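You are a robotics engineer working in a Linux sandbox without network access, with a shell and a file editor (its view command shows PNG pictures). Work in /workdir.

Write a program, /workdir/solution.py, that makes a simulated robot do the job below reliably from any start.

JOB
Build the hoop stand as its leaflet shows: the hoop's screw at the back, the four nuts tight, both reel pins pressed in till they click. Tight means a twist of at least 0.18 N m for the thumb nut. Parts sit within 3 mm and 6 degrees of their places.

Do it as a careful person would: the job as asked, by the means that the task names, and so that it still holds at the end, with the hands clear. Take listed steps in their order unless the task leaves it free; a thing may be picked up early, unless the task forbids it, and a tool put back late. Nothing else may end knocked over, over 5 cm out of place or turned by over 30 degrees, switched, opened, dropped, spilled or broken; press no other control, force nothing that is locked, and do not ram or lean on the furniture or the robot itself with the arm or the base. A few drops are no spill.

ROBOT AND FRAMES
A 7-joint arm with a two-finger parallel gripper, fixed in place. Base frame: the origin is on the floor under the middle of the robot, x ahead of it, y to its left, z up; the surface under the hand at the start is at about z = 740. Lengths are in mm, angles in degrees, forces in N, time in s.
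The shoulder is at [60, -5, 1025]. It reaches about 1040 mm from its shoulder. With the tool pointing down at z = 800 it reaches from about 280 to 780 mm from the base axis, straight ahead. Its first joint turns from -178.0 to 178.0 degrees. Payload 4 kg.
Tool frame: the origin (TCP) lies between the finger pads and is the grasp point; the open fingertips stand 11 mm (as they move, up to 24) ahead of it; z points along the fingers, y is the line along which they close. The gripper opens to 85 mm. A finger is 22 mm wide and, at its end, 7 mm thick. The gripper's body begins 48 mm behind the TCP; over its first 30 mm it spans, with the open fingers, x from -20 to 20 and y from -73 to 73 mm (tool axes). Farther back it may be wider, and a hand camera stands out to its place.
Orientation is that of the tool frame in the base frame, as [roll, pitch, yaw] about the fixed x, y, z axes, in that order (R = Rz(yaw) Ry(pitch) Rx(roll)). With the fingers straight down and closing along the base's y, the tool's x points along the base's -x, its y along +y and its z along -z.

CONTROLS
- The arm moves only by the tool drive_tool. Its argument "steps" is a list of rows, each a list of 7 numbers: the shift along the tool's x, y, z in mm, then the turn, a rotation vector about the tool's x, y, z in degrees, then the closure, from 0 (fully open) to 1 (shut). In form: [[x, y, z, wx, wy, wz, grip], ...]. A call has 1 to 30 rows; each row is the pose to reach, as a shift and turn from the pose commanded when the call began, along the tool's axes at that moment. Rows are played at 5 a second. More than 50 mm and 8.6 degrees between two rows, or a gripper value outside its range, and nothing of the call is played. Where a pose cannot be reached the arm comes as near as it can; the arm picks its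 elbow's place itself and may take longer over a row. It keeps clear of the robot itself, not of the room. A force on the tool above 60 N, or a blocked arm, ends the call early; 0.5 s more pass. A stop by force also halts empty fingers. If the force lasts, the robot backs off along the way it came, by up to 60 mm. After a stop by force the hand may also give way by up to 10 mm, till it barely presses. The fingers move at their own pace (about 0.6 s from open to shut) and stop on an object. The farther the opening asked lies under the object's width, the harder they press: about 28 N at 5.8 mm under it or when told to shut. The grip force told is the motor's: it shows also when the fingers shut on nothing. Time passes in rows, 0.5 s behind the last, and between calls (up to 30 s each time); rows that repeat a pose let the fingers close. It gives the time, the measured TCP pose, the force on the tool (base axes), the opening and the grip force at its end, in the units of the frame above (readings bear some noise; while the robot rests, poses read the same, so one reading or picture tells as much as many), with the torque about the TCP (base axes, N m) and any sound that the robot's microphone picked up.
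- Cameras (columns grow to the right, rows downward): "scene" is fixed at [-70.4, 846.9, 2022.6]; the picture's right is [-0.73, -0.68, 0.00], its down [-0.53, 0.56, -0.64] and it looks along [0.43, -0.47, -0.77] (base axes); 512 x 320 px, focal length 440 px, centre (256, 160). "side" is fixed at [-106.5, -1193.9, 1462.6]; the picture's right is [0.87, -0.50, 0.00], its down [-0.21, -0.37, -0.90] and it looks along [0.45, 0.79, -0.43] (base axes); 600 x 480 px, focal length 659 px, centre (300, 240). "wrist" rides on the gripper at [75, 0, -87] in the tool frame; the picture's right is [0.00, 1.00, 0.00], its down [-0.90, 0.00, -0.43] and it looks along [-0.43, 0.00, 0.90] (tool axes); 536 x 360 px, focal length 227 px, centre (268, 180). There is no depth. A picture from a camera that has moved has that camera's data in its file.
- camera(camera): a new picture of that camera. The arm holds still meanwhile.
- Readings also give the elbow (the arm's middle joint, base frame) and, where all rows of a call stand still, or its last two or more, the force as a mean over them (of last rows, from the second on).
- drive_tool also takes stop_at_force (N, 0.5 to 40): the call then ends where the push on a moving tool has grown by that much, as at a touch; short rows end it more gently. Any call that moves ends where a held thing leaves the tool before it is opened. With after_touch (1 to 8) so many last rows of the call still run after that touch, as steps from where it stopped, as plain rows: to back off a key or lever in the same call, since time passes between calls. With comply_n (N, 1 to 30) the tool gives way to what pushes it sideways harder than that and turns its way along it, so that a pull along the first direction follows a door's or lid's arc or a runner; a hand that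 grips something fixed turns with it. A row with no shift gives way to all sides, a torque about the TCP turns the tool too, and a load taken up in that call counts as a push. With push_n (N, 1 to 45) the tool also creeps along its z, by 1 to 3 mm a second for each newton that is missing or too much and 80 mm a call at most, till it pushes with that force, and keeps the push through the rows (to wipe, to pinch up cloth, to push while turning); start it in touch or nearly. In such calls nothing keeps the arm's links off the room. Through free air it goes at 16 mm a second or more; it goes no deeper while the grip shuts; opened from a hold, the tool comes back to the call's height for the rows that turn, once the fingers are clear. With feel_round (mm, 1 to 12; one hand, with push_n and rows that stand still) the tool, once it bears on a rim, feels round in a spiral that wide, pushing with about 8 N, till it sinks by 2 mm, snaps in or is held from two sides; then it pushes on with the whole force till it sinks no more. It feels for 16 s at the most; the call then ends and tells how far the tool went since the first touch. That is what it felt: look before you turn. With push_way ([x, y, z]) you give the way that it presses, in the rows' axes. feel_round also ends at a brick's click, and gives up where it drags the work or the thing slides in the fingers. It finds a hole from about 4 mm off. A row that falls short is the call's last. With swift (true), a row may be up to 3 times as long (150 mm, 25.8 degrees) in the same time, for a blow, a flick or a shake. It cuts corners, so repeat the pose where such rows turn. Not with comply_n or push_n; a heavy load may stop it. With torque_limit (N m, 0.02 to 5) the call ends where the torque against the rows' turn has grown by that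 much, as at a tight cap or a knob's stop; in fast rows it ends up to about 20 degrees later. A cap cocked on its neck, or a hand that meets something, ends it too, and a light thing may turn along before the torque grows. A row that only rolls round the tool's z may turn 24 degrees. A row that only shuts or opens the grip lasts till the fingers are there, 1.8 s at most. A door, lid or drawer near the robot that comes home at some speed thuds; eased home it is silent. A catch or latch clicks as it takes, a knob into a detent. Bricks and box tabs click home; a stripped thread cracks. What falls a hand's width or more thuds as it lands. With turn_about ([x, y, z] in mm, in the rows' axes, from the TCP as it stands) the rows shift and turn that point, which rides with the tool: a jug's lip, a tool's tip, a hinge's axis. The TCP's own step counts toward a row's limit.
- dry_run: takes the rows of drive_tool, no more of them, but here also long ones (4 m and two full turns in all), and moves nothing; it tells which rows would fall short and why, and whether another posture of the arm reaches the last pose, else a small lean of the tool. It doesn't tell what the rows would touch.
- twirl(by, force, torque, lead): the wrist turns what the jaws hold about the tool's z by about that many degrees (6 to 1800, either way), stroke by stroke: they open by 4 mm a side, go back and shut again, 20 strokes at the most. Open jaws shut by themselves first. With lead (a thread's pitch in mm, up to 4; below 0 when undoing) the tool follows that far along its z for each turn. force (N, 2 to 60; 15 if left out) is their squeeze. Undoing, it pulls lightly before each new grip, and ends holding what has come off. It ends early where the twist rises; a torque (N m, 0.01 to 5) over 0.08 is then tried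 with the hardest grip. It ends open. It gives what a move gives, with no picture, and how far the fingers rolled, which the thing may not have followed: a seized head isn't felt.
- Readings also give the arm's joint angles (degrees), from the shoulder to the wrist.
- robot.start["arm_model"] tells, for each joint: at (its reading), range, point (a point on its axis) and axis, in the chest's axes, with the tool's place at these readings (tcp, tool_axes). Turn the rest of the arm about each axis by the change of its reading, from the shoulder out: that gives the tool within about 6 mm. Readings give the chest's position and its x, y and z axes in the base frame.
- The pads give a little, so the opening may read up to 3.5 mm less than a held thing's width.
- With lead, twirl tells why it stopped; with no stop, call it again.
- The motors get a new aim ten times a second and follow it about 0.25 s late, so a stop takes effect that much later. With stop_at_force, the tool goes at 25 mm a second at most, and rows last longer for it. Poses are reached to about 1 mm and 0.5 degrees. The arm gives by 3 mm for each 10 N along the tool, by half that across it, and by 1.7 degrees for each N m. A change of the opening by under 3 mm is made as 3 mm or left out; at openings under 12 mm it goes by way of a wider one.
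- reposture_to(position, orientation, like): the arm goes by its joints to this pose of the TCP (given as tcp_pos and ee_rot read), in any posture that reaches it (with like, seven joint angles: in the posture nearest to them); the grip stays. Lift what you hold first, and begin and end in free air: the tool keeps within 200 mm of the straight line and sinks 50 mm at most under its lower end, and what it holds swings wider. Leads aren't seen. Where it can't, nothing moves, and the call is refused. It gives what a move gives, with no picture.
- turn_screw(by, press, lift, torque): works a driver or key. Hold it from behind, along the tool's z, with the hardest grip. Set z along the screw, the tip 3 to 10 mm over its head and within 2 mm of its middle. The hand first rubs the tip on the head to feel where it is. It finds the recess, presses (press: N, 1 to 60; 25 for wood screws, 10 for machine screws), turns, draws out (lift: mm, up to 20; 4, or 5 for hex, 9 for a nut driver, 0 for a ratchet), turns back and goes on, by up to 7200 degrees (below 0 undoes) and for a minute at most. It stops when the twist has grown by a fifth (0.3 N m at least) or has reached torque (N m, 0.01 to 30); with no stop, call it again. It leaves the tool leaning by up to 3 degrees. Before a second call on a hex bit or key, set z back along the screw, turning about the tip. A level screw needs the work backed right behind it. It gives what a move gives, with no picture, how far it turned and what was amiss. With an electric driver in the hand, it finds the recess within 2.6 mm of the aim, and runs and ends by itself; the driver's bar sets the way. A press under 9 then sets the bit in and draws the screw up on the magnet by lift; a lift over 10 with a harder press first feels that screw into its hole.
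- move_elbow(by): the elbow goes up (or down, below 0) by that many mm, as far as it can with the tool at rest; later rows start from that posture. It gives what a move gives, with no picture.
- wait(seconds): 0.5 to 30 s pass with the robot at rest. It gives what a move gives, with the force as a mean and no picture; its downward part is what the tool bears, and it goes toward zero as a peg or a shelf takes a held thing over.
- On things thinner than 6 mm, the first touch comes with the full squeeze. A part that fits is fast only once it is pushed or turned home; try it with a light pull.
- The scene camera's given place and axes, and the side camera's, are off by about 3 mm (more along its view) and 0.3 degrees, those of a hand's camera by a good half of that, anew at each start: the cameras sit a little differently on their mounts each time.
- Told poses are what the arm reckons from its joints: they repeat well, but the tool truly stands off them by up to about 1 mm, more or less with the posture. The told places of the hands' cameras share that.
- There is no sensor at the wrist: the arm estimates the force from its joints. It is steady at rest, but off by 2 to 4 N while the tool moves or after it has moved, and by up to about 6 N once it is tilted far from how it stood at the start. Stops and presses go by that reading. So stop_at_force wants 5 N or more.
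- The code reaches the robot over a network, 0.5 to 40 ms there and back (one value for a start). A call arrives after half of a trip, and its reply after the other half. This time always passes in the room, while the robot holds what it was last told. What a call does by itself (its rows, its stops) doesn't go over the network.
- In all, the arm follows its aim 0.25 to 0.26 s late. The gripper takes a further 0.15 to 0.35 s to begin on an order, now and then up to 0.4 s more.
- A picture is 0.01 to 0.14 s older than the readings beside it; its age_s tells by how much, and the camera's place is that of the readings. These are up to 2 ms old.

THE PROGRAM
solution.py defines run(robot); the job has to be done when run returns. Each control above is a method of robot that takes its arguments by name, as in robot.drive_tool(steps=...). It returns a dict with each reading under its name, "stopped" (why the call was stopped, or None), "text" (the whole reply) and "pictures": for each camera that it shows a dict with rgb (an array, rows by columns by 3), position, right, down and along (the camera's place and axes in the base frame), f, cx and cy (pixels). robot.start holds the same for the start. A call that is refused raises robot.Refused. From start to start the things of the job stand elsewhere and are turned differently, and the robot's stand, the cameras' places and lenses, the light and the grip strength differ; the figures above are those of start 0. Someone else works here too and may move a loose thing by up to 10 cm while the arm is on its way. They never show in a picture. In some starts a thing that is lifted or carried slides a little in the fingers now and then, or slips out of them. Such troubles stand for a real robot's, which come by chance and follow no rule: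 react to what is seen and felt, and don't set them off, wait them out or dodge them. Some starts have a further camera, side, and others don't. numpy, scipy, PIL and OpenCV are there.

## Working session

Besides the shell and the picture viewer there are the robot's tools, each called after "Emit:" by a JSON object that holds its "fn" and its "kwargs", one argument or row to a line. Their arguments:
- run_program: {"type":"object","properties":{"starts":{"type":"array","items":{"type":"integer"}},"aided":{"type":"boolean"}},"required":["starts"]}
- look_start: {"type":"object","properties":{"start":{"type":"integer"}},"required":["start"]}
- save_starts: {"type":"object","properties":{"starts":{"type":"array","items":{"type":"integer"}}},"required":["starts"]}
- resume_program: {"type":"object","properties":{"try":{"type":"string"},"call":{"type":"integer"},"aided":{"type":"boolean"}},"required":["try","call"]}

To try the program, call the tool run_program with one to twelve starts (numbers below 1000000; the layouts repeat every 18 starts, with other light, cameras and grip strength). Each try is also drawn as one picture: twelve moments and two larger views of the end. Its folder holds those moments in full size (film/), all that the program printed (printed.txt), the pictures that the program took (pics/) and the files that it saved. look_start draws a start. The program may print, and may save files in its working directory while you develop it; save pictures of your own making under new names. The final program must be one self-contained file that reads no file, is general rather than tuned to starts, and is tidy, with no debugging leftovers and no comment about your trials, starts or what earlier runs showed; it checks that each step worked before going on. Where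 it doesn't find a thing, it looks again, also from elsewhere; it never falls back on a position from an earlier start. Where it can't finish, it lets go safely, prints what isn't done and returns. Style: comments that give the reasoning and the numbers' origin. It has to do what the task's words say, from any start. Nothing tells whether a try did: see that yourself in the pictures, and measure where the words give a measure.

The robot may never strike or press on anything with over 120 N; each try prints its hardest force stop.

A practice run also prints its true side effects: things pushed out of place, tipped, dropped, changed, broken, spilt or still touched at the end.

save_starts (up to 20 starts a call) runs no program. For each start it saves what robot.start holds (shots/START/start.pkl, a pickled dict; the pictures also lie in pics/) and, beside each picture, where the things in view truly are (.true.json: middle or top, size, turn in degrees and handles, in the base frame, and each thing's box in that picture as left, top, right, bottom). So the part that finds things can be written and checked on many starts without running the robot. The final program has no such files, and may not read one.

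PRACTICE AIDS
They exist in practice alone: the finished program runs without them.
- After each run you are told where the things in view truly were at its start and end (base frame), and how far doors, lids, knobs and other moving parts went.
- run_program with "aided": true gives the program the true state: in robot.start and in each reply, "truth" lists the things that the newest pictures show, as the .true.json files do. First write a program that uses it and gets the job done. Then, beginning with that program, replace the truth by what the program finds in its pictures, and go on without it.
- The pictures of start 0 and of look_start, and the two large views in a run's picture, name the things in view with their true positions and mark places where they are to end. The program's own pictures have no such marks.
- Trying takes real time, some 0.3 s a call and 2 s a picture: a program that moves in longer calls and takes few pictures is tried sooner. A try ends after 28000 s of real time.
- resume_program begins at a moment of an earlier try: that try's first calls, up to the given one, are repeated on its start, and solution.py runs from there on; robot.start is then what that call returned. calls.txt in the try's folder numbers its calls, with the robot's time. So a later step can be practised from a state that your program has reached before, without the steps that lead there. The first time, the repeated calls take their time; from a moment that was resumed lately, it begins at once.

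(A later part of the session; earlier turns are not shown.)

```bash
cd /workdir; ls runs | tr '\n' ' '; grep -l -i "feel\|felt" runs/*/*.txt old/* 2>/dev/null | head; for s in 215 216 218 219; do echo == $s; awk '/STEP 0 /,/STEP 4 /' runs/024_start$s/log.txt | grep "STEP\|probe\|gauge\|refit base" | cut -c1-150 | awk '/probe/{printf "%s %s %s; ", $3,$4,$5; next} /STEP/{print ""; print; next} /gauge/{print; next}' ; done
```

```text
002_start0 003_start0 004_start18 004_start19 004_start20 007_start4 008_start4 009_start4 010_start4 011_start4 012_start4 013_start4 014_start4 015_start4 016_start4 017_start4 018_start4 019_start4 020_start4 021_start21 021_start22 021_start23 021_start24 021_start25 021_start26 021_start27 021_start28 021_start29 021_start30 021_start31 021_start32 022_start29 022_start33 022_start34 022_start35 022_start36 022_start37 022_start38 023_start38 023_start40 023_start44 024_start213 024_start214 024_start215 024_start216 024_start217 024_start218 024_start219 024_start220 runs/010_start4/log.txt
old/e6.py
== 215

62 STEP 0 pillar call 41
100   gauge pillar firm 0.75 45 [0.16 -0.22 -0.02 -0.21 0.17 -0.00] slid 0.92 55 [0.10 -1.30 -2.53 0.73 0.18 0.00]
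89.08 [0.20 0.08]; 88.98 [0.20 0.58]; 88.98 [-0.00 -0.52]; 88.28 [0.80 1.78]; 48.48 [-0.00 -0.22]; 44.08 [-0.30 0.18]; 30.68 [-0.60 0.58]; 14.58 [-1.00 1.08]; 
145 STEP 1 pillar call 105
162   gauge pillar firm 0.86 50 [0.44 -1.05 0.00 -0.22 -0.06 -0.00] slid 0.98 57 [0.45 -1.48 -1.00 0.17 -0.07 -0.00]
164   gauge pillar firm 0.95 55 [0.41 -1.22 0.04 -0.08 -0.04 -0.00] slid 1.00 58 [0.41 -1.53 -0.75 0.26 -0.04 -0.00]
-0.26 [0.46 -0.50]; 
175 STEP 2 pillar call 128
190   gauge pillar firm 0.82 41 [0.05 -0.23 -0.02 -0.12 0.07 -0.00] slid 0.96 49 [-0.44 -0.70 -2.43 0.28 -0.30 -0.00]
0.08 [-0.09 0.27]; 
203 STEP 3 pillar call 150
220   gauge pillar firm 0.81 34 [0.08 -0.11 0.03 -0.44 0.15 -0.00] slid 0.98 41 [-0.10 -0.73 -4.97 0.31 -0.03 0.00]
239   gauge pillar firm 0.86 50 [0.52 -0.24 -0.03 0.09 0.08 -0.00] slid 0.95 55 [0.36 -0.52 -1.35 0.67 -0.39 0.00]
88.58 [0.04 -0.05]; 89.28 [-0.56 0.05]; 0.08 [0.34 -0.95]; 
260 STEP 4 seat ring call 198
== 216

62 STEP 0 pillar call 43
95   gauge pillar firm 0.84 48 [-0.32 -0.93 0.00 -0.03 0.11 -0.00] slid 0.93 54 [-0.76 -1.32 -1.36 0.41 -0.27 0.00]
88.80 [-0.22 -0.10]; 88.80 [-0.02 -0.30]; 88.60 [-0.32 -0.80]; 88.90 [0.68 1.10]; 55.90 [-0.42 0.20]; -0.20 [-0.12 0.20]; 
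133 STEP 1 pillar call 96
150   gauge pillar firm 0.93 55 [0.34 -0.81 0.06 0.15 -0.27 -0.00] slid 0.97 57 [0.41 -0.73 -0.04 0.33 -0.43 -0.00]
88.46 [0.23 -0.33]; -0.54 [-0.27 -0.53]; 
162 STEP 2 pillar call 118
182   gauge pillar firm 0.86 50 [0.11 -0.63 0.03 0.17 0.02 -0.00] slid 0.95 56 [-0.25 -1.16 -1.68 0.87 -0.35 0.00]
88.93 [0.40 -0.04]; 88.63 [0.80 0.26]; -0.27 [0.30 -0.54]; 
200 STEP 3 pillar call 147
215   gauge pillar firm 0.95 55 [-0.07 -0.63 0.07 -0.00 -0.30 0.00] slid 0.97 56 [0.41 -0.63 0.60 0.00 -0.36 0.00]
88.07 [0.48 -0.30]; 88.57 [0.28 -0.10]; 88.47 [0.48 -1.00]; 79.17 [0.88 0.20]; 69.37 [0.18 0.30]; -0.73 [-0.52 0.60]; 
250 STEP 4 seat ring call 198
== 218

60 STEP 0 pillar call 42
98   gauge pillar firm 0.79 44 [-0.21 -0.30 -0.01 -0.08 0.03 0.00] slid 0.95 54 [-0.50 -1.16 -2.35 0.89 -0.19 0.00]
87.59 [0.47 0.54]; 88.89 [0.37 0.74]; 88.09 [0.37 -0.06]; 63.39 [0.57 0.84]; 38.29 [-0.23 1.14]; 31.99 [-0.43 1.44]; 26.39 [-0.73 1.94]; -0.01 [-1.23 2.74]; 
136 STEP 1 pillar call 93
155   gauge pillar firm 0.89 41 [0.09 -0.41 -0.05 0.06 0.03 -0.00] slid 0.98 45 [-0.01 -0.79 -1.59 0.48 -0.08 0.00]
88.35 [0.13 0.13]; 88.65 [-0.27 0.33]; 87.85 [0.23 -0.47]; -0.65 [0.33 1.53]; 
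185 STEP 2 pillar call 137
201   gauge pillar firm 0.82 36 [0.49 -0.06 0.01 0.11 0.00 -0.00] slid 0.95 42 [0.28 -0.60 -2.18 0.65 -0.12 0.00]
100.81 [-0.18 0.03]; 101.01 [0.02 1.13]; 101.01 [-0.18 -0.27]; 100.91 [0.62 0.83]; 101.01 [-1.58 -0.57]; 89.11 [0.92 -0.27]; 88.81 [0.12 -0.07]; 89.11 [0.82 -0.77]; 88.91 [1.62 0.23]; 88.81 [-0.48 -0.47]; 88.91 [2.22 -1.17]; 88.81 [0.72 0.73]; 88.91 [-0.48 -0.87]; 88.81 [2.32 0.23]; 285   gauge pillar firm 0.84 37 [0.05 -0.11 0.02 -0.34 0.10 -0.00] slid 0.98 43 [-0.14 -0.70 -2.06 0.04 0.00 -0.00]
88.14 [0.54 0.24]; 88.94 [0.34 0.34]; 89.04 [1.04 -0.66]; 70.44 [1.84 1.84]; 26.64 [1.74 2.84]; 0.34 [1.34 3.74]; 
329 STEP 3 pillar call 302
347   gauge pillar firm 0.87 40 [0.12 -0.51 -0.09 0.55 -0.12 -0.00] slid 0.92 44 [0.11 -0.55 -1.45 1.31 -0.34 0.00]
88.99 [0.09 0.39]; 88.89 [-0.31 0.59]; 0.19 [0.09 -0.61]; 
374 STEP 4 seat ring call 342
== 219

62 STEP 0 pillar call 43
96   gauge pillar firm 0.77 44 [0.26 -0.11 -0.11 -0.27 0.26 0.00] slid 0.90 54 [-0.71 -0.97 -2.98 0.57 -0.49 0.00]
0.09 [0.02 -0.26]; 
107 STEP 1 pillar call 63
125   gauge pillar firm 0.84 47 [-0.50 -0.29 -0.09 0.02 0.11 0.00] slid 0.93 56 [-1.06 -0.11 -2.43 -0.14 -0.59 0.00]
-0.38 [-0.54 0.02]; 
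139 STEP 2 pillar call 89
156   gauge pillar firm 0.80 47 [0.28 -0.33 -0.08 -0.04 0.06 -0.00] slid 0.95 58 [-0.74 -0.81 -2.65 0.53 -0.81 0.00]
0.32 [0.09 -0.17]; 
168 STEP 3 pillar call 110
186   gauge pillar firm 0.73 40 [0.57 -0.80 0.09 -0.09 0.08 -0.00] slid 0.93 57 [0.16 -0.92 -3.10 0.10 -0.48 -0.00]
188   gauge pillar firm 0.95 58 [0.12 0.29 0.05 -0.05 0.04 0.00] slid 0.95 58 [0.07 0.28 -0.25 -0.03 -0.01 -0.00]
209   gauge pillar firm 0.93 55 [0.05 -0.24 -0.06 0.07 0.09 0.00] slid 0.95 57 [-0.37 -0.58 -1.34 0.37 -0.39 0.00]
88.34 [0.84 0.08]; -0.56 [-0.26 0.48]; 
225 STEP 4 seat ring call 157
```

```bash
cd /workdir; cat src/c_view.py; cat lk.py
```

```text
# ---------------------------------------------------------------- pictures

# Colours as (log R/G, log B/G) less those of the green mat, which takes out the light's cast
# and the exposure: middle and spread of each, measured on the parts.
COLOURS = {
    "mat": ((0.0, 0.0), (0.06, 0.06)),
    "cream": ((0.2, 0.02), (0.05, 0.07)),
    "wood": ((0.41, -0.25), (0.11, 0.11)),
    "teal": ((-0.5, 0.09), (0.2, 0.08)),
    "green": ((-0.24, -0.28), (0.12, 0.11)),
    "purple": ((0.66, 0.58), (0.25, 0.22)),
    "red": ((0.85, 0.01), (0.22, 0.09)),
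    "brass": ((0.39, -0.85), (0.16, 0.2)),
}

# The left finger's outline in the hand camera's picture at four openings, from the knuckle over
# the tip (eighth point) and down the pad's near edge; then the palm's.
FINGER_OUTLINES = {
    0: [32, 360, 186, 255, 202, 252, 232, 255, 238, 243, 247, 208, 257, 199, 267, 199, 267, 240, 265, 285, 260, 360],
    25: [20, 360, 150, 255, 166, 252, 195, 255, 206, 243, 222, 208, 233, 199, 244, 199, 234, 240, 233, 285, 233, 360],
    51: [5, 360, 112, 263, 128, 259, 158, 261, 175, 247, 196, 212, 208, 202, 220, 202, 200, 246, 200, 295, 207, 360],
    85: [-60, 360, 40, 286, 60, 283, 92, 283, 120, 267, 156, 223, 169, 212, 183, 212, 147, 266, 150, 308, 168, 360],
}
PALM_OUTLINE = [(165, 360), (205, 326), (268, 326), (268, 360)]


def hand_mask(shape, opening, holding):
    """1 where the hand camera sees past the hand, with 4 px to spare for the camera's seat."""
    finger = np.array([np.interp(opening, list(FINGER_OUTLINES), column)
                       for column in zip(*FINGER_OUTLINES.values())]).reshape(-1, 2)
    pad = np.vstack([finger[7:], finger[:6:-1] + [(20, 0), (20, 40), (18, 44), (9, 34)]])
    mask = np.ones(shape, np.uint8)
    for outline in [finger, PALM_OUTLINE] + ([] if holding else [pad]):
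        cv2.fillPoly(mask, [np.int32(outline)], 0)
    return cv2.erode(mask & mask[:, ::-1], np.ones((9, 9), np.uint8)).astype(np.float32)


def mat_tone(views):
    """Tone of the mat: the commonest pale green in these pictures."""
    tones = np.vstack([view.tone[view.clear > 0][::5] for view in views])
    green = -tones[:, 0] - tones[:, 1]
    tones = tones[(green > 0.14) & (green < 0.5) & (tones[:, 2] > 4.2)]
    if len(tones) < 500:
        raise Impasse("the green mat is not in sight")
    counts, reds, blues = np.histogram2d(tones[:, 0], tones[:, 1], 100, [[-0.6, 0.4]] * 2)
    red, blue = np.unravel_index(cv2.GaussianBlur(counts, (0, 0), 1.5).argmax(), counts.shape)
    return np.median(tones[np.abs(tones[:, :2] - [reds[red], blues[blue]]).max(1) < 0.06], 0)


class View:
    """A picture with its camera's place and a map of each colour; `opening` is for the hand camera."""

    def __init__(self, picture, opening=None, holding=False):
        axes = np.array([picture[key] for key in ("right", "down", "along")], float).T
        self.camera = self.told = Pose(picture["position"], Rotation.from_matrix(axes).as_matrix())
        self.f = picture["f"]
        self.centre = np.array([picture["cx"], picture["cy"]]) - 0.5
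        self.rgb = picture["rgb"].astype(np.float32)
        self.shape = self.rgb.shape[:2]
        self.clear = np.ones(self.shape, np.float32) if opening is None else hand_mask(self.shape, opening, holding)
        # log R/G, log B/G and log brightness; the 6 keeps black from blowing up.
        level = np.log(cv2.GaussianBlur(self.rgb, (0, 0), 0.7) + 6)
        self.tone = np.dstack([level[..., 0] - level[..., 1], level[..., 2] - level[..., 1], level.mean(2)])
        self.maps = {}

    def sort_colours(self, mat):
        tone = self.tone - mat
        misfit = np.array([(((tone[..., :2] - np.float32(middle)) / np.float32(spread)) ** 2).sum(2)
                           for middle, spread in COLOURS.values()])
        best = np.where(misfit.min(0) < 9, misfit.argmin(0), -1)
        self.maps = {name: (best == i).astype(np.float32) for i, name in enumerate(COLOURS)}
        self.maps["cream"] *= tone[..., 2] > -0.6
        self.maps["other"] = 1 - self.maps["mat"]

    def colour(self, name):
        """1 where this colour is the likeliest, 0 elsewhere. Names may be joined by '+'."""
        if name not in self.maps:
            self.maps[name] = np.max([self.maps[key] for key in name.split("+")], 0)
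        return self.maps[name]

    def project(self, points, camera=None):
        camera = camera or self.camera
        local = (np.asarray(points, float) - camera.p) @ camera.R
        return np.clip(self.centre + self.f * local[..., :2] / np.maximum(local[..., 2:], 1.0), -9999, 9999)

    def plane(self, corner, step, z):
        """Homography from the cells of a level grid at height z to pixels."""
        lens = np.array([[self.f, 0, self.centre[0]], [0, self.f, self.centre[1]], [0, 0, 1]])
        return lens @ self.camera.R.T @ np.column_stack([[step, 0, 0], [0, step, 0], np.r_[corner, z] - self.camera.p])

    def silhouette(self, kind, pose, colour=None):
        """1 on the pixels that the thing covers, or its solids of one colour do."""
        mask = np.zeros(self.shape, np.uint8)
        for solid in kind.solids:
            if colour in (None, solid.colour):
                outlines = [cv2.convexHull(np.float32(self.project(pose(solid.ends(solid.corners))).reshape(-1, 2)))]
                if solid.bore:
                    through = cv2.intersectConvexConvex(*map(cv2.convexHull, np.float32(self.project(pose(solid.ends(solid.inner))))))[1]
                    outlines += [] if through is None else [through]
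                cv2.fillPoly(mask, [np.int32(outline * 16) for outline in outlines], 1, shift=4)
        return mask

    def sight(self, kind, pose):
        """The share of the thing's outline that is in the picture and not behind the hand."""
        return float(sample(self.clear, self.project(pose(kind.points))[None]).mean())


def sample(image, pixels, method=cv2.INTER_LINEAR):
    """Values of an image at a two-dimensional array of pixels; 0 outside it."""
    pixels = pixels.astype(np.float32)
    return cv2.remap(image, pixels[..., 0], pixels[..., 1], method)


# ---------------------------------------------------------------- fitting outlines

def find_edges(view, camera, kind, pose, window, lenient):
    """Looks for each point of a thing's outline and holes within `window` px of where it should be.

    Returns the points that are in sight, their normals in the picture, the pixels at which the
    edge was found, and whether it was. An outline has the solid's colour on its inner side only
    (if lenient, a strong edge may have it on both); a hole is darker than the face round it.
    """
    eye = pose.inverse()(camera.p)
    groups = [(colour, np.vstack([solid.outline(eye) for solid in kind.solids if solid.colour == colour]))
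              for colour in kind.colours]
    groups += [(None, np.stack([hole.rim + hole.high * UP, -hole.outward, np.cross(UP, hole.outward)], 1))
               for hole in kind.holes if eye[2] - hole.high > 0.4 * apart(eye, hole.at)]
    # Profiles across the edge run in quarter pixels; `gap` samples (1.75 px) is clear of the blur.
    gap = 7
    offsets = np.arange(-int(4 * window) - gap, int(4 * window) + gap + 1) / 4
    results = []
    for colour, rows in groups:
        points, outward, along = rows.swapaxes(0, 1)
        pixels = view.project(pose(points), camera)
        tangent = view.project(pose(points + 0.1 * along), camera) - pixels
        normal = tangent[:, ::-1] * [1, -1] / (np.linalg.norm(tangent, axis=1)[:, None] + 1e-9)
        normal *= np.sign(((view.project(pose(points + 0.1 * outward), camera) - pixels) * normal).sum(1))[:, None]
        grid = pixels[:, None] + offsets[None, :, None] * normal[:, None]
        seen = sample(view.clear, grid).min(1) > 0.99
        profile = cv2.GaussianBlur(sample(view.rgb, grid, cv2.INTER_CUBIC), (0, 1), 2.0, sigmaY=1e-3)
        slope = np.gradient(profile, axis=1)[:, gap:-gap] * 4
        if colour is None:
            strength, gate = np.maximum(-slope.sum(2) / np.sqrt(3), 0), 1.0
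        else:
            change = profile[:, 2 * gap:] - profile[:, :-2 * gap]
            strength = np.maximum((slope * change).sum(2) / (np.linalg.norm(change, axis=2) + 1e-6), 0)
            own = sample(view.colour(colour), grid)
            gate = own[:, :-2 * gap] * (1 - (0.6 if lenient else 1.0) * own[:, 2 * gap:])
            seen &= sample(view.silhouette(kind, pose, colour), (view.project(pose(points)) + 1.7 * normal)[None])[0] == 0
        peak = np.zeros(strength.shape, bool)
        peak[:, 1:-1] = (strength[:, 1:-1] >= strength[:, :-2]) & (strength[:, 1:-1] > strength[:, 2:])
        merit = strength * gate * peak * np.exp(-0.5 * (offsets[gap:-gap] / window) ** 2)
        best, index = np.clip(merit.argmax(1), 1, merit.shape[1] - 2), np.arange(len(points))
        left, middle, right = (strength[index, best + k] for k in (-1, 0, 1))
        offset = offsets[gap + best] + np.clip((right - left) / (4 * middle - 2 * left - 2 * right + 1e-6), -1, 1) / 4
        found = merit[index, best] > 2.0
        results.append((points[seen], normal[seen], (pixels + offset[:, None] * normal)[seen], found[seen]))
    return [np.concatenate(column) for column in zip(*results)]


class Fit:
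    """A thing's pose, the share and the count of its edge points in sight that agree with it."""

    def __init__(self, pose, share=0.0, count=0, mount=None):
        self.pose, self.share, self.count, self.mount = pose, share, count, mount


def fit_edges(views, kind, pose, leeway, windows=(4, 2.5, 1.5, 1.5), frame=None, lenient=False, calibrate=False):
    """Moves a thing until its edges lie on those in the pictures.

    leeway: how far the pose may be off along and about the axes of `frame`, by default level axes
    at the thing's middle. With calibrate, the camera's seat on the hand is fitted as well; its
    leeway is what the task gives for it.
    """
    frame = frame or Pose(pose(kind.middle))
    inside = frame.inverse() @ pose
    leeway = np.r_[leeway, np.array([1.8, 1.8, 3.0, 0.2, 0.2, 0.2]) * calibrate]
    free = np.flatnonzero(leeway)
    state = np.zeros(12)

    def placed(state):
        return (frame.stepped(state[:6]) @ inside,
                [view.told.stepped(state[6:]) if calibrate else view.camera for view in views])

    def misses(state):
        now, cameras = placed(state)
        return np.concatenate([((view.project(now(points), camera) - pixels) * normal).sum(1)
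                               for view, camera, (points, normal, pixels, _) in zip(views, cameras, marks)])

    if not views:
        return Fit(pose)
    for window in windows:
        now, cameras = placed(state)
        marks = [find_edges(view, camera, kind, now, window, lenient) for view, camera in zip(views, cameras)]
        found = np.concatenate([mark[3] for mark in marks])
        if found.sum() < 8:
            return Fit(pose)
        for softness in (window, window / 2, window / 4):
            miss = misses(state)
            slopes = np.array([(misses(state + 0.01 * np.eye(12)[i]) - miss) / 0.01 for i in free]).T
            # Neighbouring points share their errors, so each counts as if it were 0.7 px off.
            weight = found / (1 + (miss / softness) ** 2) ** 2 / 0.7 ** 2
            normal = slopes.T @ (weight[:, None] * slopes) + np.diag(leeway[free] ** -2.0)
            state[free] -= np.linalg.solve(normal, slopes.T @ (weight * miss) + state[free] / leeway[free] ** 2)
    good = found & (np.abs(misses(state)) < 0.8)
    return Fit(placed(state)[0], float(good.mean()), int(good.sum()), state[6:])
# lk.py run n n n : pictures with model overlay
import sys
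from dev import *
def state(run,n):
    S=pickle.load(open(run+'/snaps.pkl','rb'))[n]; K={k.name:k for k in KINDS}
    f=sorted(glob.glob(run+'/pics/*_wrist.json')); f=[x for x in f if not os.path.basename(x).startswith('000')][n-1]
    v=View(pic(run,int(os.path.basename(f).split('_')[0])),S['w'],bool(S['held'])); v.camera=v.told.stepped(S['mount']); v.sort_colours(S['mat'])
    return v,S,[(K[k],Pose(p,R)) for k,p,R,lost,placed in S['things']]
if __name__=='__main__':
    ims=[]
    for a in sys.argv[1:]:
        if not a.isdigit(): run=glob.glob('runs/'+a)[0]; continue
        v,S,T=state(run,int(a)); T=[(k,p) for k,p in T if k is not LEAFLET and np.linalg.norm(p.p-v.camera.p)<330]
        im=draw(v,T,sc=1.5,lenient=True); cv2.putText(im,a,(5,20),0,.7,(255,255,0),2); ims.append(im)
    tile(ims,2)
```

```bash
cd /workdir; cat old/e6.py | head -60; grep -i "feel\|felt" runs/010_start4/log.txt | cut -c1-700; grep -h -i "twirl\|rolled" runs/01[0-9]_start4/log.txt runs/020_start4/log.txt | cut -c1-500 | head -20; cat elib.py | head -80
```

```text
def run(robot):
    a=A(robot)
    a.post(tool([442,344,900],38)); a.jaws(50); a.go(tool([442,344,798],38)); a.fine(tool([442,344,798],38)); a.pic('pre'); a.jaws(0); a.pic('held',truth='pillar'); a.dz(140); a.pic('lift',truth='pillar')
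    R=B([-100,60,0]); top=863+58
    a.post(tool([*R[:2],top+20],5)); a.wait()
    for k,off in enumerate(((0,0),(1,0),(0,1),(0,-1.5),(2,0),(0,3))):
        a.fine(tool([R[0]+off[0],R[1]+off[1],top+4],5)); a.pic(f'over{k}',truth='pillar,base')
        a.dz(-20,step=2,stop_at_force=6); a.pic(f'in{k}',truth='pillar,base')
        a.go(Pose([*a.pose.p[:2],top+6],a.pose.R))
    a.fine(tool([R[0]+2,R[1]+2,top+2],5)); a.take(robot.drive_tool(steps=[[0]*6+[1]]*5,push_n=8,feel_round=4)); a.pic('felt',truth='pillar,base')
    a.go(Pose([*a.pose.p[:2],815],a.pose.R),step=5,stop_at_force=8); a.pic('down',truth='pillar,base')
    a.jaws(45); a.dz(70); a.pic('left',truth='pillar,base')
felt t 77.2 p [567.8, 55.7, 908.2] r [-178.9, -0.8, 4.9] F [2.2, 0.2, 0.4] M [-0.15, 0.3, -0.03] w 23.2 32.7 stopped in row 5: it sank and bears again, or is held from two sides; the commanded pose is now the measured one ['mean force: [0.41, 0.0, 6.42]', 'the tool went since the first touch: [-2.0, -4.1, -12.4]'] ['mean force', 'the tool went since the first touch', 'stopped in row 5']
['chest axes: [[1.0, 0.0, 0.0], [0.0, 1.0, 0.0], [0.0, 0.0, 1.0]]', 'fingers rolled: 930.0', 'strokes: 6'] [  53.    36.8   67.9  113.4  -41.2   58.1 -175.6]
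n0e0 t 298.6 p [446.3, 55.2, 880.2] r [179.6, 0.3, 149.7] F [1.4, -0.1, 0.7] M [0.04, 0.02, 0.13] w 37.6 0.1  ['mean force: [1.35, -0.1, 0.51]', 'fingers rolled: 930.0', 'strokes: 6'] ['mean force', 'fingers rolled', 'strokes']
['chest axes: [[1.0, 0.0, 0.0], [0.0, 1.0, 0.0], [0.0, 0.0, 1.0]]', 'fingers rolled: 720.0', 'strokes: 5'] [  53.8   37.7   68.7  113.5  -41.7   58.2 -175.7]
n0e1 t 357.6 p [445.8, 55.9, 877.5] r [-179.9, 0.5, 149.5] F [0.8, 0.5, 0.7] M [-0.15, -0.09, 0.2] w 37.6 0.1  ['mean force: [0.66, 0.42, 0.53]', 'fingers rolled: 720.0', 'strokes: 5'] ['mean force', 'fingers rolled', 'strokes']
['chest axes: [[1.0, 0.0, 0.0], [0.0, 1.0, 0.0], [0.0, 0.0, 1.0]]', 'fingers rolled: 900.0', 'strokes: 6'] [  54.7   39.1   70.   113.4  -42.5   58.8 -175.7]
n0e2 t 429.8 p [446.2, 55.8, 875.3] r [-179.2, 0.7, 149.0] F [0.0, 0.1, -0.6] M [0.07, 0.11, 0.2] w 37.6 0.1  ['mean force: [-0.11, -0.13, -0.8]', 'fingers rolled: 900.0', 'strokes: 6'] ['mean force', 'fingers rolled', 'strokes']
['fingers rolled: 214.0', 'strokes: 4', 'stopped: the twist at the wrist rose to the torque asked for'] [ 32.2  25.6  31.5 113.  -17.   45.8 -70.9]
n0e3 t 467.9 p [445.3, 56.6, 874.3] r [-179.9, -1.0, -79.6] F [1.9, -1.3, 1.0] M [0.04, 0.2, -0.13] w 37.6 0.1 the twist at the wrist rose to the torque asked for ['mean force: [1.9, -1.18, 0.97]', 'fingers rolled: 214.0', 'strokes: 4', 'stopped: the twist at the wrist rose to the torque asked for'] ['mean force', 'fingers rolled', 'strokes']
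['chest axes: [[1.0, 0.0, 0.0], [0.0, 1.0, 0.0], [0.0, 0.0, 1.0]]', 'fingers rolled: 950.0', 'strokes: 6'] [  40.1   40.9   77.4  111.4  -44.    65.4 -175.3]
n1e0 t 564.0 p [447.4, -62.6, 896.9] r [-179.6, 0.5, 129.6] F [-0.1, -0.5, 0.7] M [-0.05, -0.07, 0.09] w 38.0 0.1  ['mean force: [-0.15, -0.51, 0.82]', 'fingers rolled: 950.0', 'strokes: 6'] ['mean force', 'fingers rolled', 'strokes']
['fingers rolled: 0.0', 'strokes: 0', 'stopped: the jaws are shut, and hold nothing'] [  40.1   40.8   77.5  111.3  -43.9   65.5 -175.4]
n1e1 t 566.6 p [447.6, -62.3, 897.8] r [-179.6, 0.5, 129.6] F [-0.1, -0.5, 2.4] M [0.06, -0.12, 0.11] w 0.0 26.0 the jaws are shut, and hold nothing ['mean force: [0.16, -0.54, 2.89]', 'fingers rolled: 0.0', 'strokes: 0', 'stopped: the jaws are shut, and hold nothing'] ['mean force', 'fingers rolled', 'strokes']
['chest axes: [[1.0, 0.0, 0.0], [0.0, 1.0, 0.0], [0.0, 0.0, 1.0]]', 'fingers rolled: 870.0', 'strokes: 6'] [  56.2   43.4   77.3  112.8  -47.5   65.5 -175.5]
n0e1030 t 301.8 p [445.8, 55.4, 880.4] r [-179.9, -0.4, 143.2] F [-0.4, -0.2, 0.3] M [0.16, -0.22, -0.01] w 37.6 0.1  ['mean force: [-0.35, -0.15, 0.19]', 'fingers rolled: 870.0', 'strokes: 6'] ['mean force', 'fingers rolled', 'strokes']
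['chest axes: [[1.0, 0.0, 0.0], [0.0, 1.0, 0.0], [0.0, 0.0, 1.0]]', 'fingers rolled: 720.0', 'strokes: 5'] [  56.2   43.4   77.2  113.3  -48.1   64.9 -174.9]
n0e310 t 360.9 p [446.1, 55.4, 878.2] r [179.8, -0.1, 143.3] F [-0.8, -0.2, 1.3] M [0.06, -0.2, -0.11] w 37.6 0.0  ['mean force: [-0.91, -0.23, 1.19]', 'fingers rolled: 720.0', 'strokes: 5'] ['mean force', 'fingers rolled', 'strokes']
['chest axes: [[1.0, 0.0, 0.0], [0.0, 1.0, 0.0], [0.0, 0.0, 1.0]]', 'fingers rolled: 310.0', 'strokes: 3'] [  46.6   31.7   55.6  113.   -33.4   52.8 -140.4]
n0e0 t 391.7 p [446.4, 55.9, 877.3] r [179.7, 0.1, -166.7] F [0.6, -0.5, 0.6] M [0.03, 0.08, 0.1] w 37.6 0.0  ['mean force: [0.61, -0.45, 0.46]', 'fingers rolled: 310.0', 'strokes: 3'] ['mean force', 'fingers rolled', 'strokes']
['chest axes: [[1.0, 0.0, 0.0], [0.0, 1.0, 0.0], [0.0, 0.0, 1.0]]', 'fingers rolled: 850.0', 'strokes: 6'] [  22.6   43.7   52.4   88.1  -36.9   66.5 -174.8]
n1e1050 t 484.6 p [568.4, -62.2, 887.6] r [179.7, 0.1, 147.9] F [0.8, -0.1, 1.0] M [-0.23, -0.09, -0.06] w 38.0 0.1  ['mean force: [0.72, -0.1, 0.9]', 'fingers rolled: 850.0', 'strokes: 6'] ['mean force', 'fingers rolled', 'strokes']
import pickle
SKIP=('time','tcp_pos','ee_rot','wrist_force','moment','grip_width','grip_force','joint angles','elbow','chest position','chest axes',"joints allow a turn about the tool's z of")
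class A:
    def __init__(s,robot):
        s.r=robot; s.take(robot.start if 'tcp_pos' in robot.start else robot.wait(seconds=.5)); s.g=1. if s.o['grip_force']>5 else max(0,1-s.o['grip_width']/85); s.k=Chain(robot.start if 'arm_model' in robot.start else pickle.loads(START)); s.f=open('log.txt','w')
    def take(s,o):
        s.o=o; s.pose=Pose(o['tcp_pos'],Rotation.from_euler('xyz',o['ee_rot'],degrees=True).as_matrix()); s.q=np.array(o['joint angles']); return o
    def show(s,tag=''):
        o=s.o
        print(tag,'t',o['time'],'p',o['tcp_pos'],'r',o['ee_rot'],'F',o['wrist_force'],'M',o['moment'],'w',o['grip_width'],o['grip_force'],o['stopped'] or '',[l for l in o['text'].split('\n') if l.split(':')[0] not in SKIP and l!=o['stopped']] or '',[k for k in o if k not in SKIP+('stopped','text','pictures','truth')] or '',file=s.f,flush=True)
    def say(s,*x): print(*x,file=s.f,flush=True)
    def drive(s,poses,**kw):
        for i in range(0,len(poses),30):
            rows=[]
            for P in poses[i:i+30]:
                d=s.pose.inverse()@P; rows.append([*map(float,d.p),*map(float,rotvec(d.R)),float(s.g)])
            s.take(s.r.drive_tool(steps=rows,**kw))
            if s.o['stopped']: break
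    def go(s,T,hold=0,step=45,**kw):
        d=s.pose.inverse()@T; w=rotvec(d.R); n=int(max(1,np.ceil(np.linalg.norm(d.p)/step),np.ceil(np.linalg.norm(w)/8)))
        s.drive([s.pose.stepped(np.r_[d.p,w]*min(k/n,1)) for k in range(1,n+1+hold)],**kw)
    def dz(s,z,**kw): s.go(s.pose.shifted([0,0,z]),**kw)
    def fine(s,T,tol=.3):
        for i in range(8):
            d=s.pose.inverse()@T; e=T.p-s.pose.p
            if np.hypot(*e[:2])<tol and abs(e[2])<.8: break
            s.drive([s.pose.stepped(np.r_[d.p,rotvec(d.R)]*(.6 if np.linalg.norm(e)<1.5 else 1))])
        s.say('   fine',i,np.round(s.pose.p-T.p,2))
    def jaws(s,w):
        s.g=float(np.clip(1-w/85,0,1)); s.take(s.r.drive_tool(steps=[[0]*6+[s.g]]))
    def post(s,T):
        s.take(s.r.reposture_to(position=T.p.tolist(),orientation=Rotation.from_matrix(T.R).as_euler('xyz',degrees=True).tolist(),like=s.k.solve(T).tolist()))
    def wait(s,t=.5): s.take(s.r.wait(seconds=t))
    def pic(s,name,cam='wrist',truth=None):
        o=s.r.camera(camera=cam); P=o['pictures'][cam]
        pickle.dump(dict(P=P,tcp=s.pose.p,R=s.pose.R,w=s.o['grip_width'],truth=o.get('truth')),open(name+'.pkl','wb')); cv2.imwrite(name+'.png',P['rgb'][...,::-1]); s.show(name)
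        if truth: s.say('     ',[(t['name'][-6:],t['centre'],t['yaw'],t['tilt']) for t in o['truth'] if any(x in t['name'] for x in truth.split(',')) and apart(t['centre'],s.pose.p)<150])
        return P
def campose(c,yaw,tilt):
    T=tool([0,0,0],yaw,tilt); return T.shifted(np.array(c,float)-T(CAMERA.p))
B=Pose.flat(508.82,-43.46,-88.9)
RODS=[(-100,60),(-100,-60),(20,60),(20,-60)]
MOUNT=np.array([0.003, 1.194, 1.311, -0.02, 0.017, 0.135])
LUGS=[(60,60),(-60,60),(-60,-60),(60,-60)]
def ring_edges(col,top,inner,hole):
    E=[]
    for k,(x,y) in enumerate(LUGS):
        E+=[Edge.circle(x,y,9,-hole,'hole'),Edge.circle(x,y,9,14,'outline',col,0,(45+90*k-70,45+90*k+70)),Edge.circle(0,0,top,74,'outline',col,0,(90*k-30,90*k+30))]
    return E+[Edge.circle(0,0,9,-inner,'outline',col,0)]
SEAT=ring_edges('cream',13,55.5,3.55); CLAMP=ring_edges('teal',9,58.5,3.65)
def probe(a,T,depth,tag,force=6):
    """lower T by depth with a discrete search"""
    goal=T.p[2]-depth; centre=T.p.copy(); k=0; level=None; a.fine(T)
    for i in range(14):
        a.go(Pose([*a.pose.p[:2],goal-1],T.R),step=4,stop_at_force=force); a.show(f'{tag} probe')
        z=a.pose.p[2]
        if z<goal+1.5: return True
        if level is None or z<level-3: level=z; centre=a.pose.p.copy(); k=0
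        k+=1; a.go(Pose([*a.pose.p[:2],z+2.5],T.R)); a.fine(Pose([*(centre+heading(137.5*k)*.55*k**.5)[:2],z+2.5],T.R),.4)
    return False
START=b'\x80\x04\x95\xa2\x03\x00\x00\x00\x00\x00\x00}\x94(\x8c\tarm_model\x94}\x94(\x8c\x02at\x94]\x94(G\xc0*\xe6fffffG@;\xd7\n=p\xa3\xd7G@;\xcf\\(\xf5\xc2\x8fG@T\x11\xeb\x85\x1e\xb8RG\xc0*\x1e\xb8Q\xeb\x85\x1fG@R\xc3\xd7\n=p\xa4G\xc0aC\x85\x1e\xb8Q\xece\x8c\x05range\x94]\x94(]\x94(G\xc0e\xe0\x00\x00\x00\x00\x00G@e\xe0\x00\x00\x00\x00\x00e]\x94(G\xc0_\x80\x00\x00\x00\x00\x00G@_\x80\x00\x00\x00\x00\x00e]\x94(G\xc0e\xe0\x00\x00\x00\x00\x00G@e\xe0\x00\x00\x00\x00\x00e]\x94(G@\x00\x00\x00\x00\x00\x00\x00G@b \x00\x00\x00\x00\x00e]\x94(G\xc0e\xe0\x00\x00\x00\x00\x00G@e\xe0\x00\x00\x00\x00\x00e]\x94(G\xc0]@\x00\x00\x00\x00\x00G@]@\x00\x00\x00\x00\x00e]\x94(G\xc0e\xe0\x00\x00\x00\x00\x00G@e\xe0\x00\x00\x00\x00\x00ee\x8c\x05point\x94]\x94(]\x94(G@N\x00\x00\x00\x00\x00\x00G\x00\x00\x00\x00\x00\x00\x00\x00G\xc0`\x0c\xcc\xcc\xcc\xcc\xcde]\x94(G@MY\x99\x99\x99\x99\x9aG\xc0\x14\xcc\xcc\xcc\xcc\xcc\xcdG\x00\x00\x00\x00\x00\x00\x00\x00e]\x94(G@c\x19\x99\x99\x99\x99\x9aG\xc0A&fffffG@g@\x00\x00\x00\x00\x00e]\x94(G@o\x86fffffG\xc0J&fffffG@w+33333e]\x94(G@y`\x00\x00\x00\x00\x00G\xc0f\xb9\x99\x99\x99\x99\x9aG@s\xb8\x00\x00\x00\x00\x00e]\x94(G@~&fffffG\xc0o@\x00\x00\x00\x00\x00G@r\x0333333e]\x94(G@~(\x00\x00\x00\x00\x00G\xc0o9\x99\x99\x99\x99\x9aG@^333333ee\x8c\x04axis\x94]\x94(]\x94(G\x00\x00\x00\x00\x00\x00\x00\x00G\x00\x00\x00\x00\x00\x00\x00\x00G?\xf0\x00\x00\x00\x00\x00\x00e]\x94(G?\xcd\xc9\x1d\x14\xe3\xbc\xd3G?\xef\x1f\x8a\t\x02\xde\x01G\x00\x00\x00\x00\x00\x00\x00\x00e]\x94(G\xbf\xdd\x11\x9c\xe0u\xf6\xfdG?\xbb\xcd5\xa8Xy>G\xbf\xecL/\x83{J#e]\x94(G?\xe3m\\\xfa\xac\xd9\xe8G?\xe8tS\x8e\xf3MjG\xbf\xcb\xe4%\xae\xe61\xf9e]\x94(G\xbf\xe7\x05S&\x17\xc1\xbeG?\xe4\xa3\xd7\n=p\xa4G?\xd0\x7f\xcb\x92:)\xc7e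]\x94(G?\xe5\\\xfa\xac\xd9\xe8>G?\xe7\xd2\xf1\xa9\xfb\xe7mG?:6\xe2\xeb\x1cC-e]\x94(G\xbf3\xa9*0U2aG\xbf3\xa9*0U2aG?\xf0\x00\x00\x00\x00\x00\x00ee\x8c\x06slides\x94]\x94(\x89\x89\x89\x89\x89\x89\x89e\x8c\x03tcp\x94]\x94(G@~(\x00\x00\x00\x00\x00G\xc0o9\x99\x99\x99\x99\x9aG\xc05L\xcc\xcc\xcc\xcc\xcde\x8c\ttool_axes\x94]\x94(]\x94(G\xbf\xf0\x00\x00\x00\x00\x00\x00G\xbf*6\xe2\xeb\x1cC-G\xbf3\xa9*0U2ae]\x94(G\xbf*6\xe2\xeb\x1cC-G?\xf0\x00\x00\x00\x00\x00\x00G?3\xa9*0U2ae]\x94(G?3\xa9*0U2aG?3\xa9*0U2aG\xbf\xf0\x00\x00\x00\x00\x00\x00eeu\x8c\x0echest position\x94]\x94(G\x80\x00\x00\x00\x00\x00\x00\x00G?\xb9\x99\x99\x99\x99\x99\x9aG@\x90\x04\x00\x00\x00\x00\x00eu.'
HOOP=[Edge.circle(0,0,16,66,'outline','wood',0,(115,425)),Edge.circle(0,0,16,-58,'outline','wood',2)]
```

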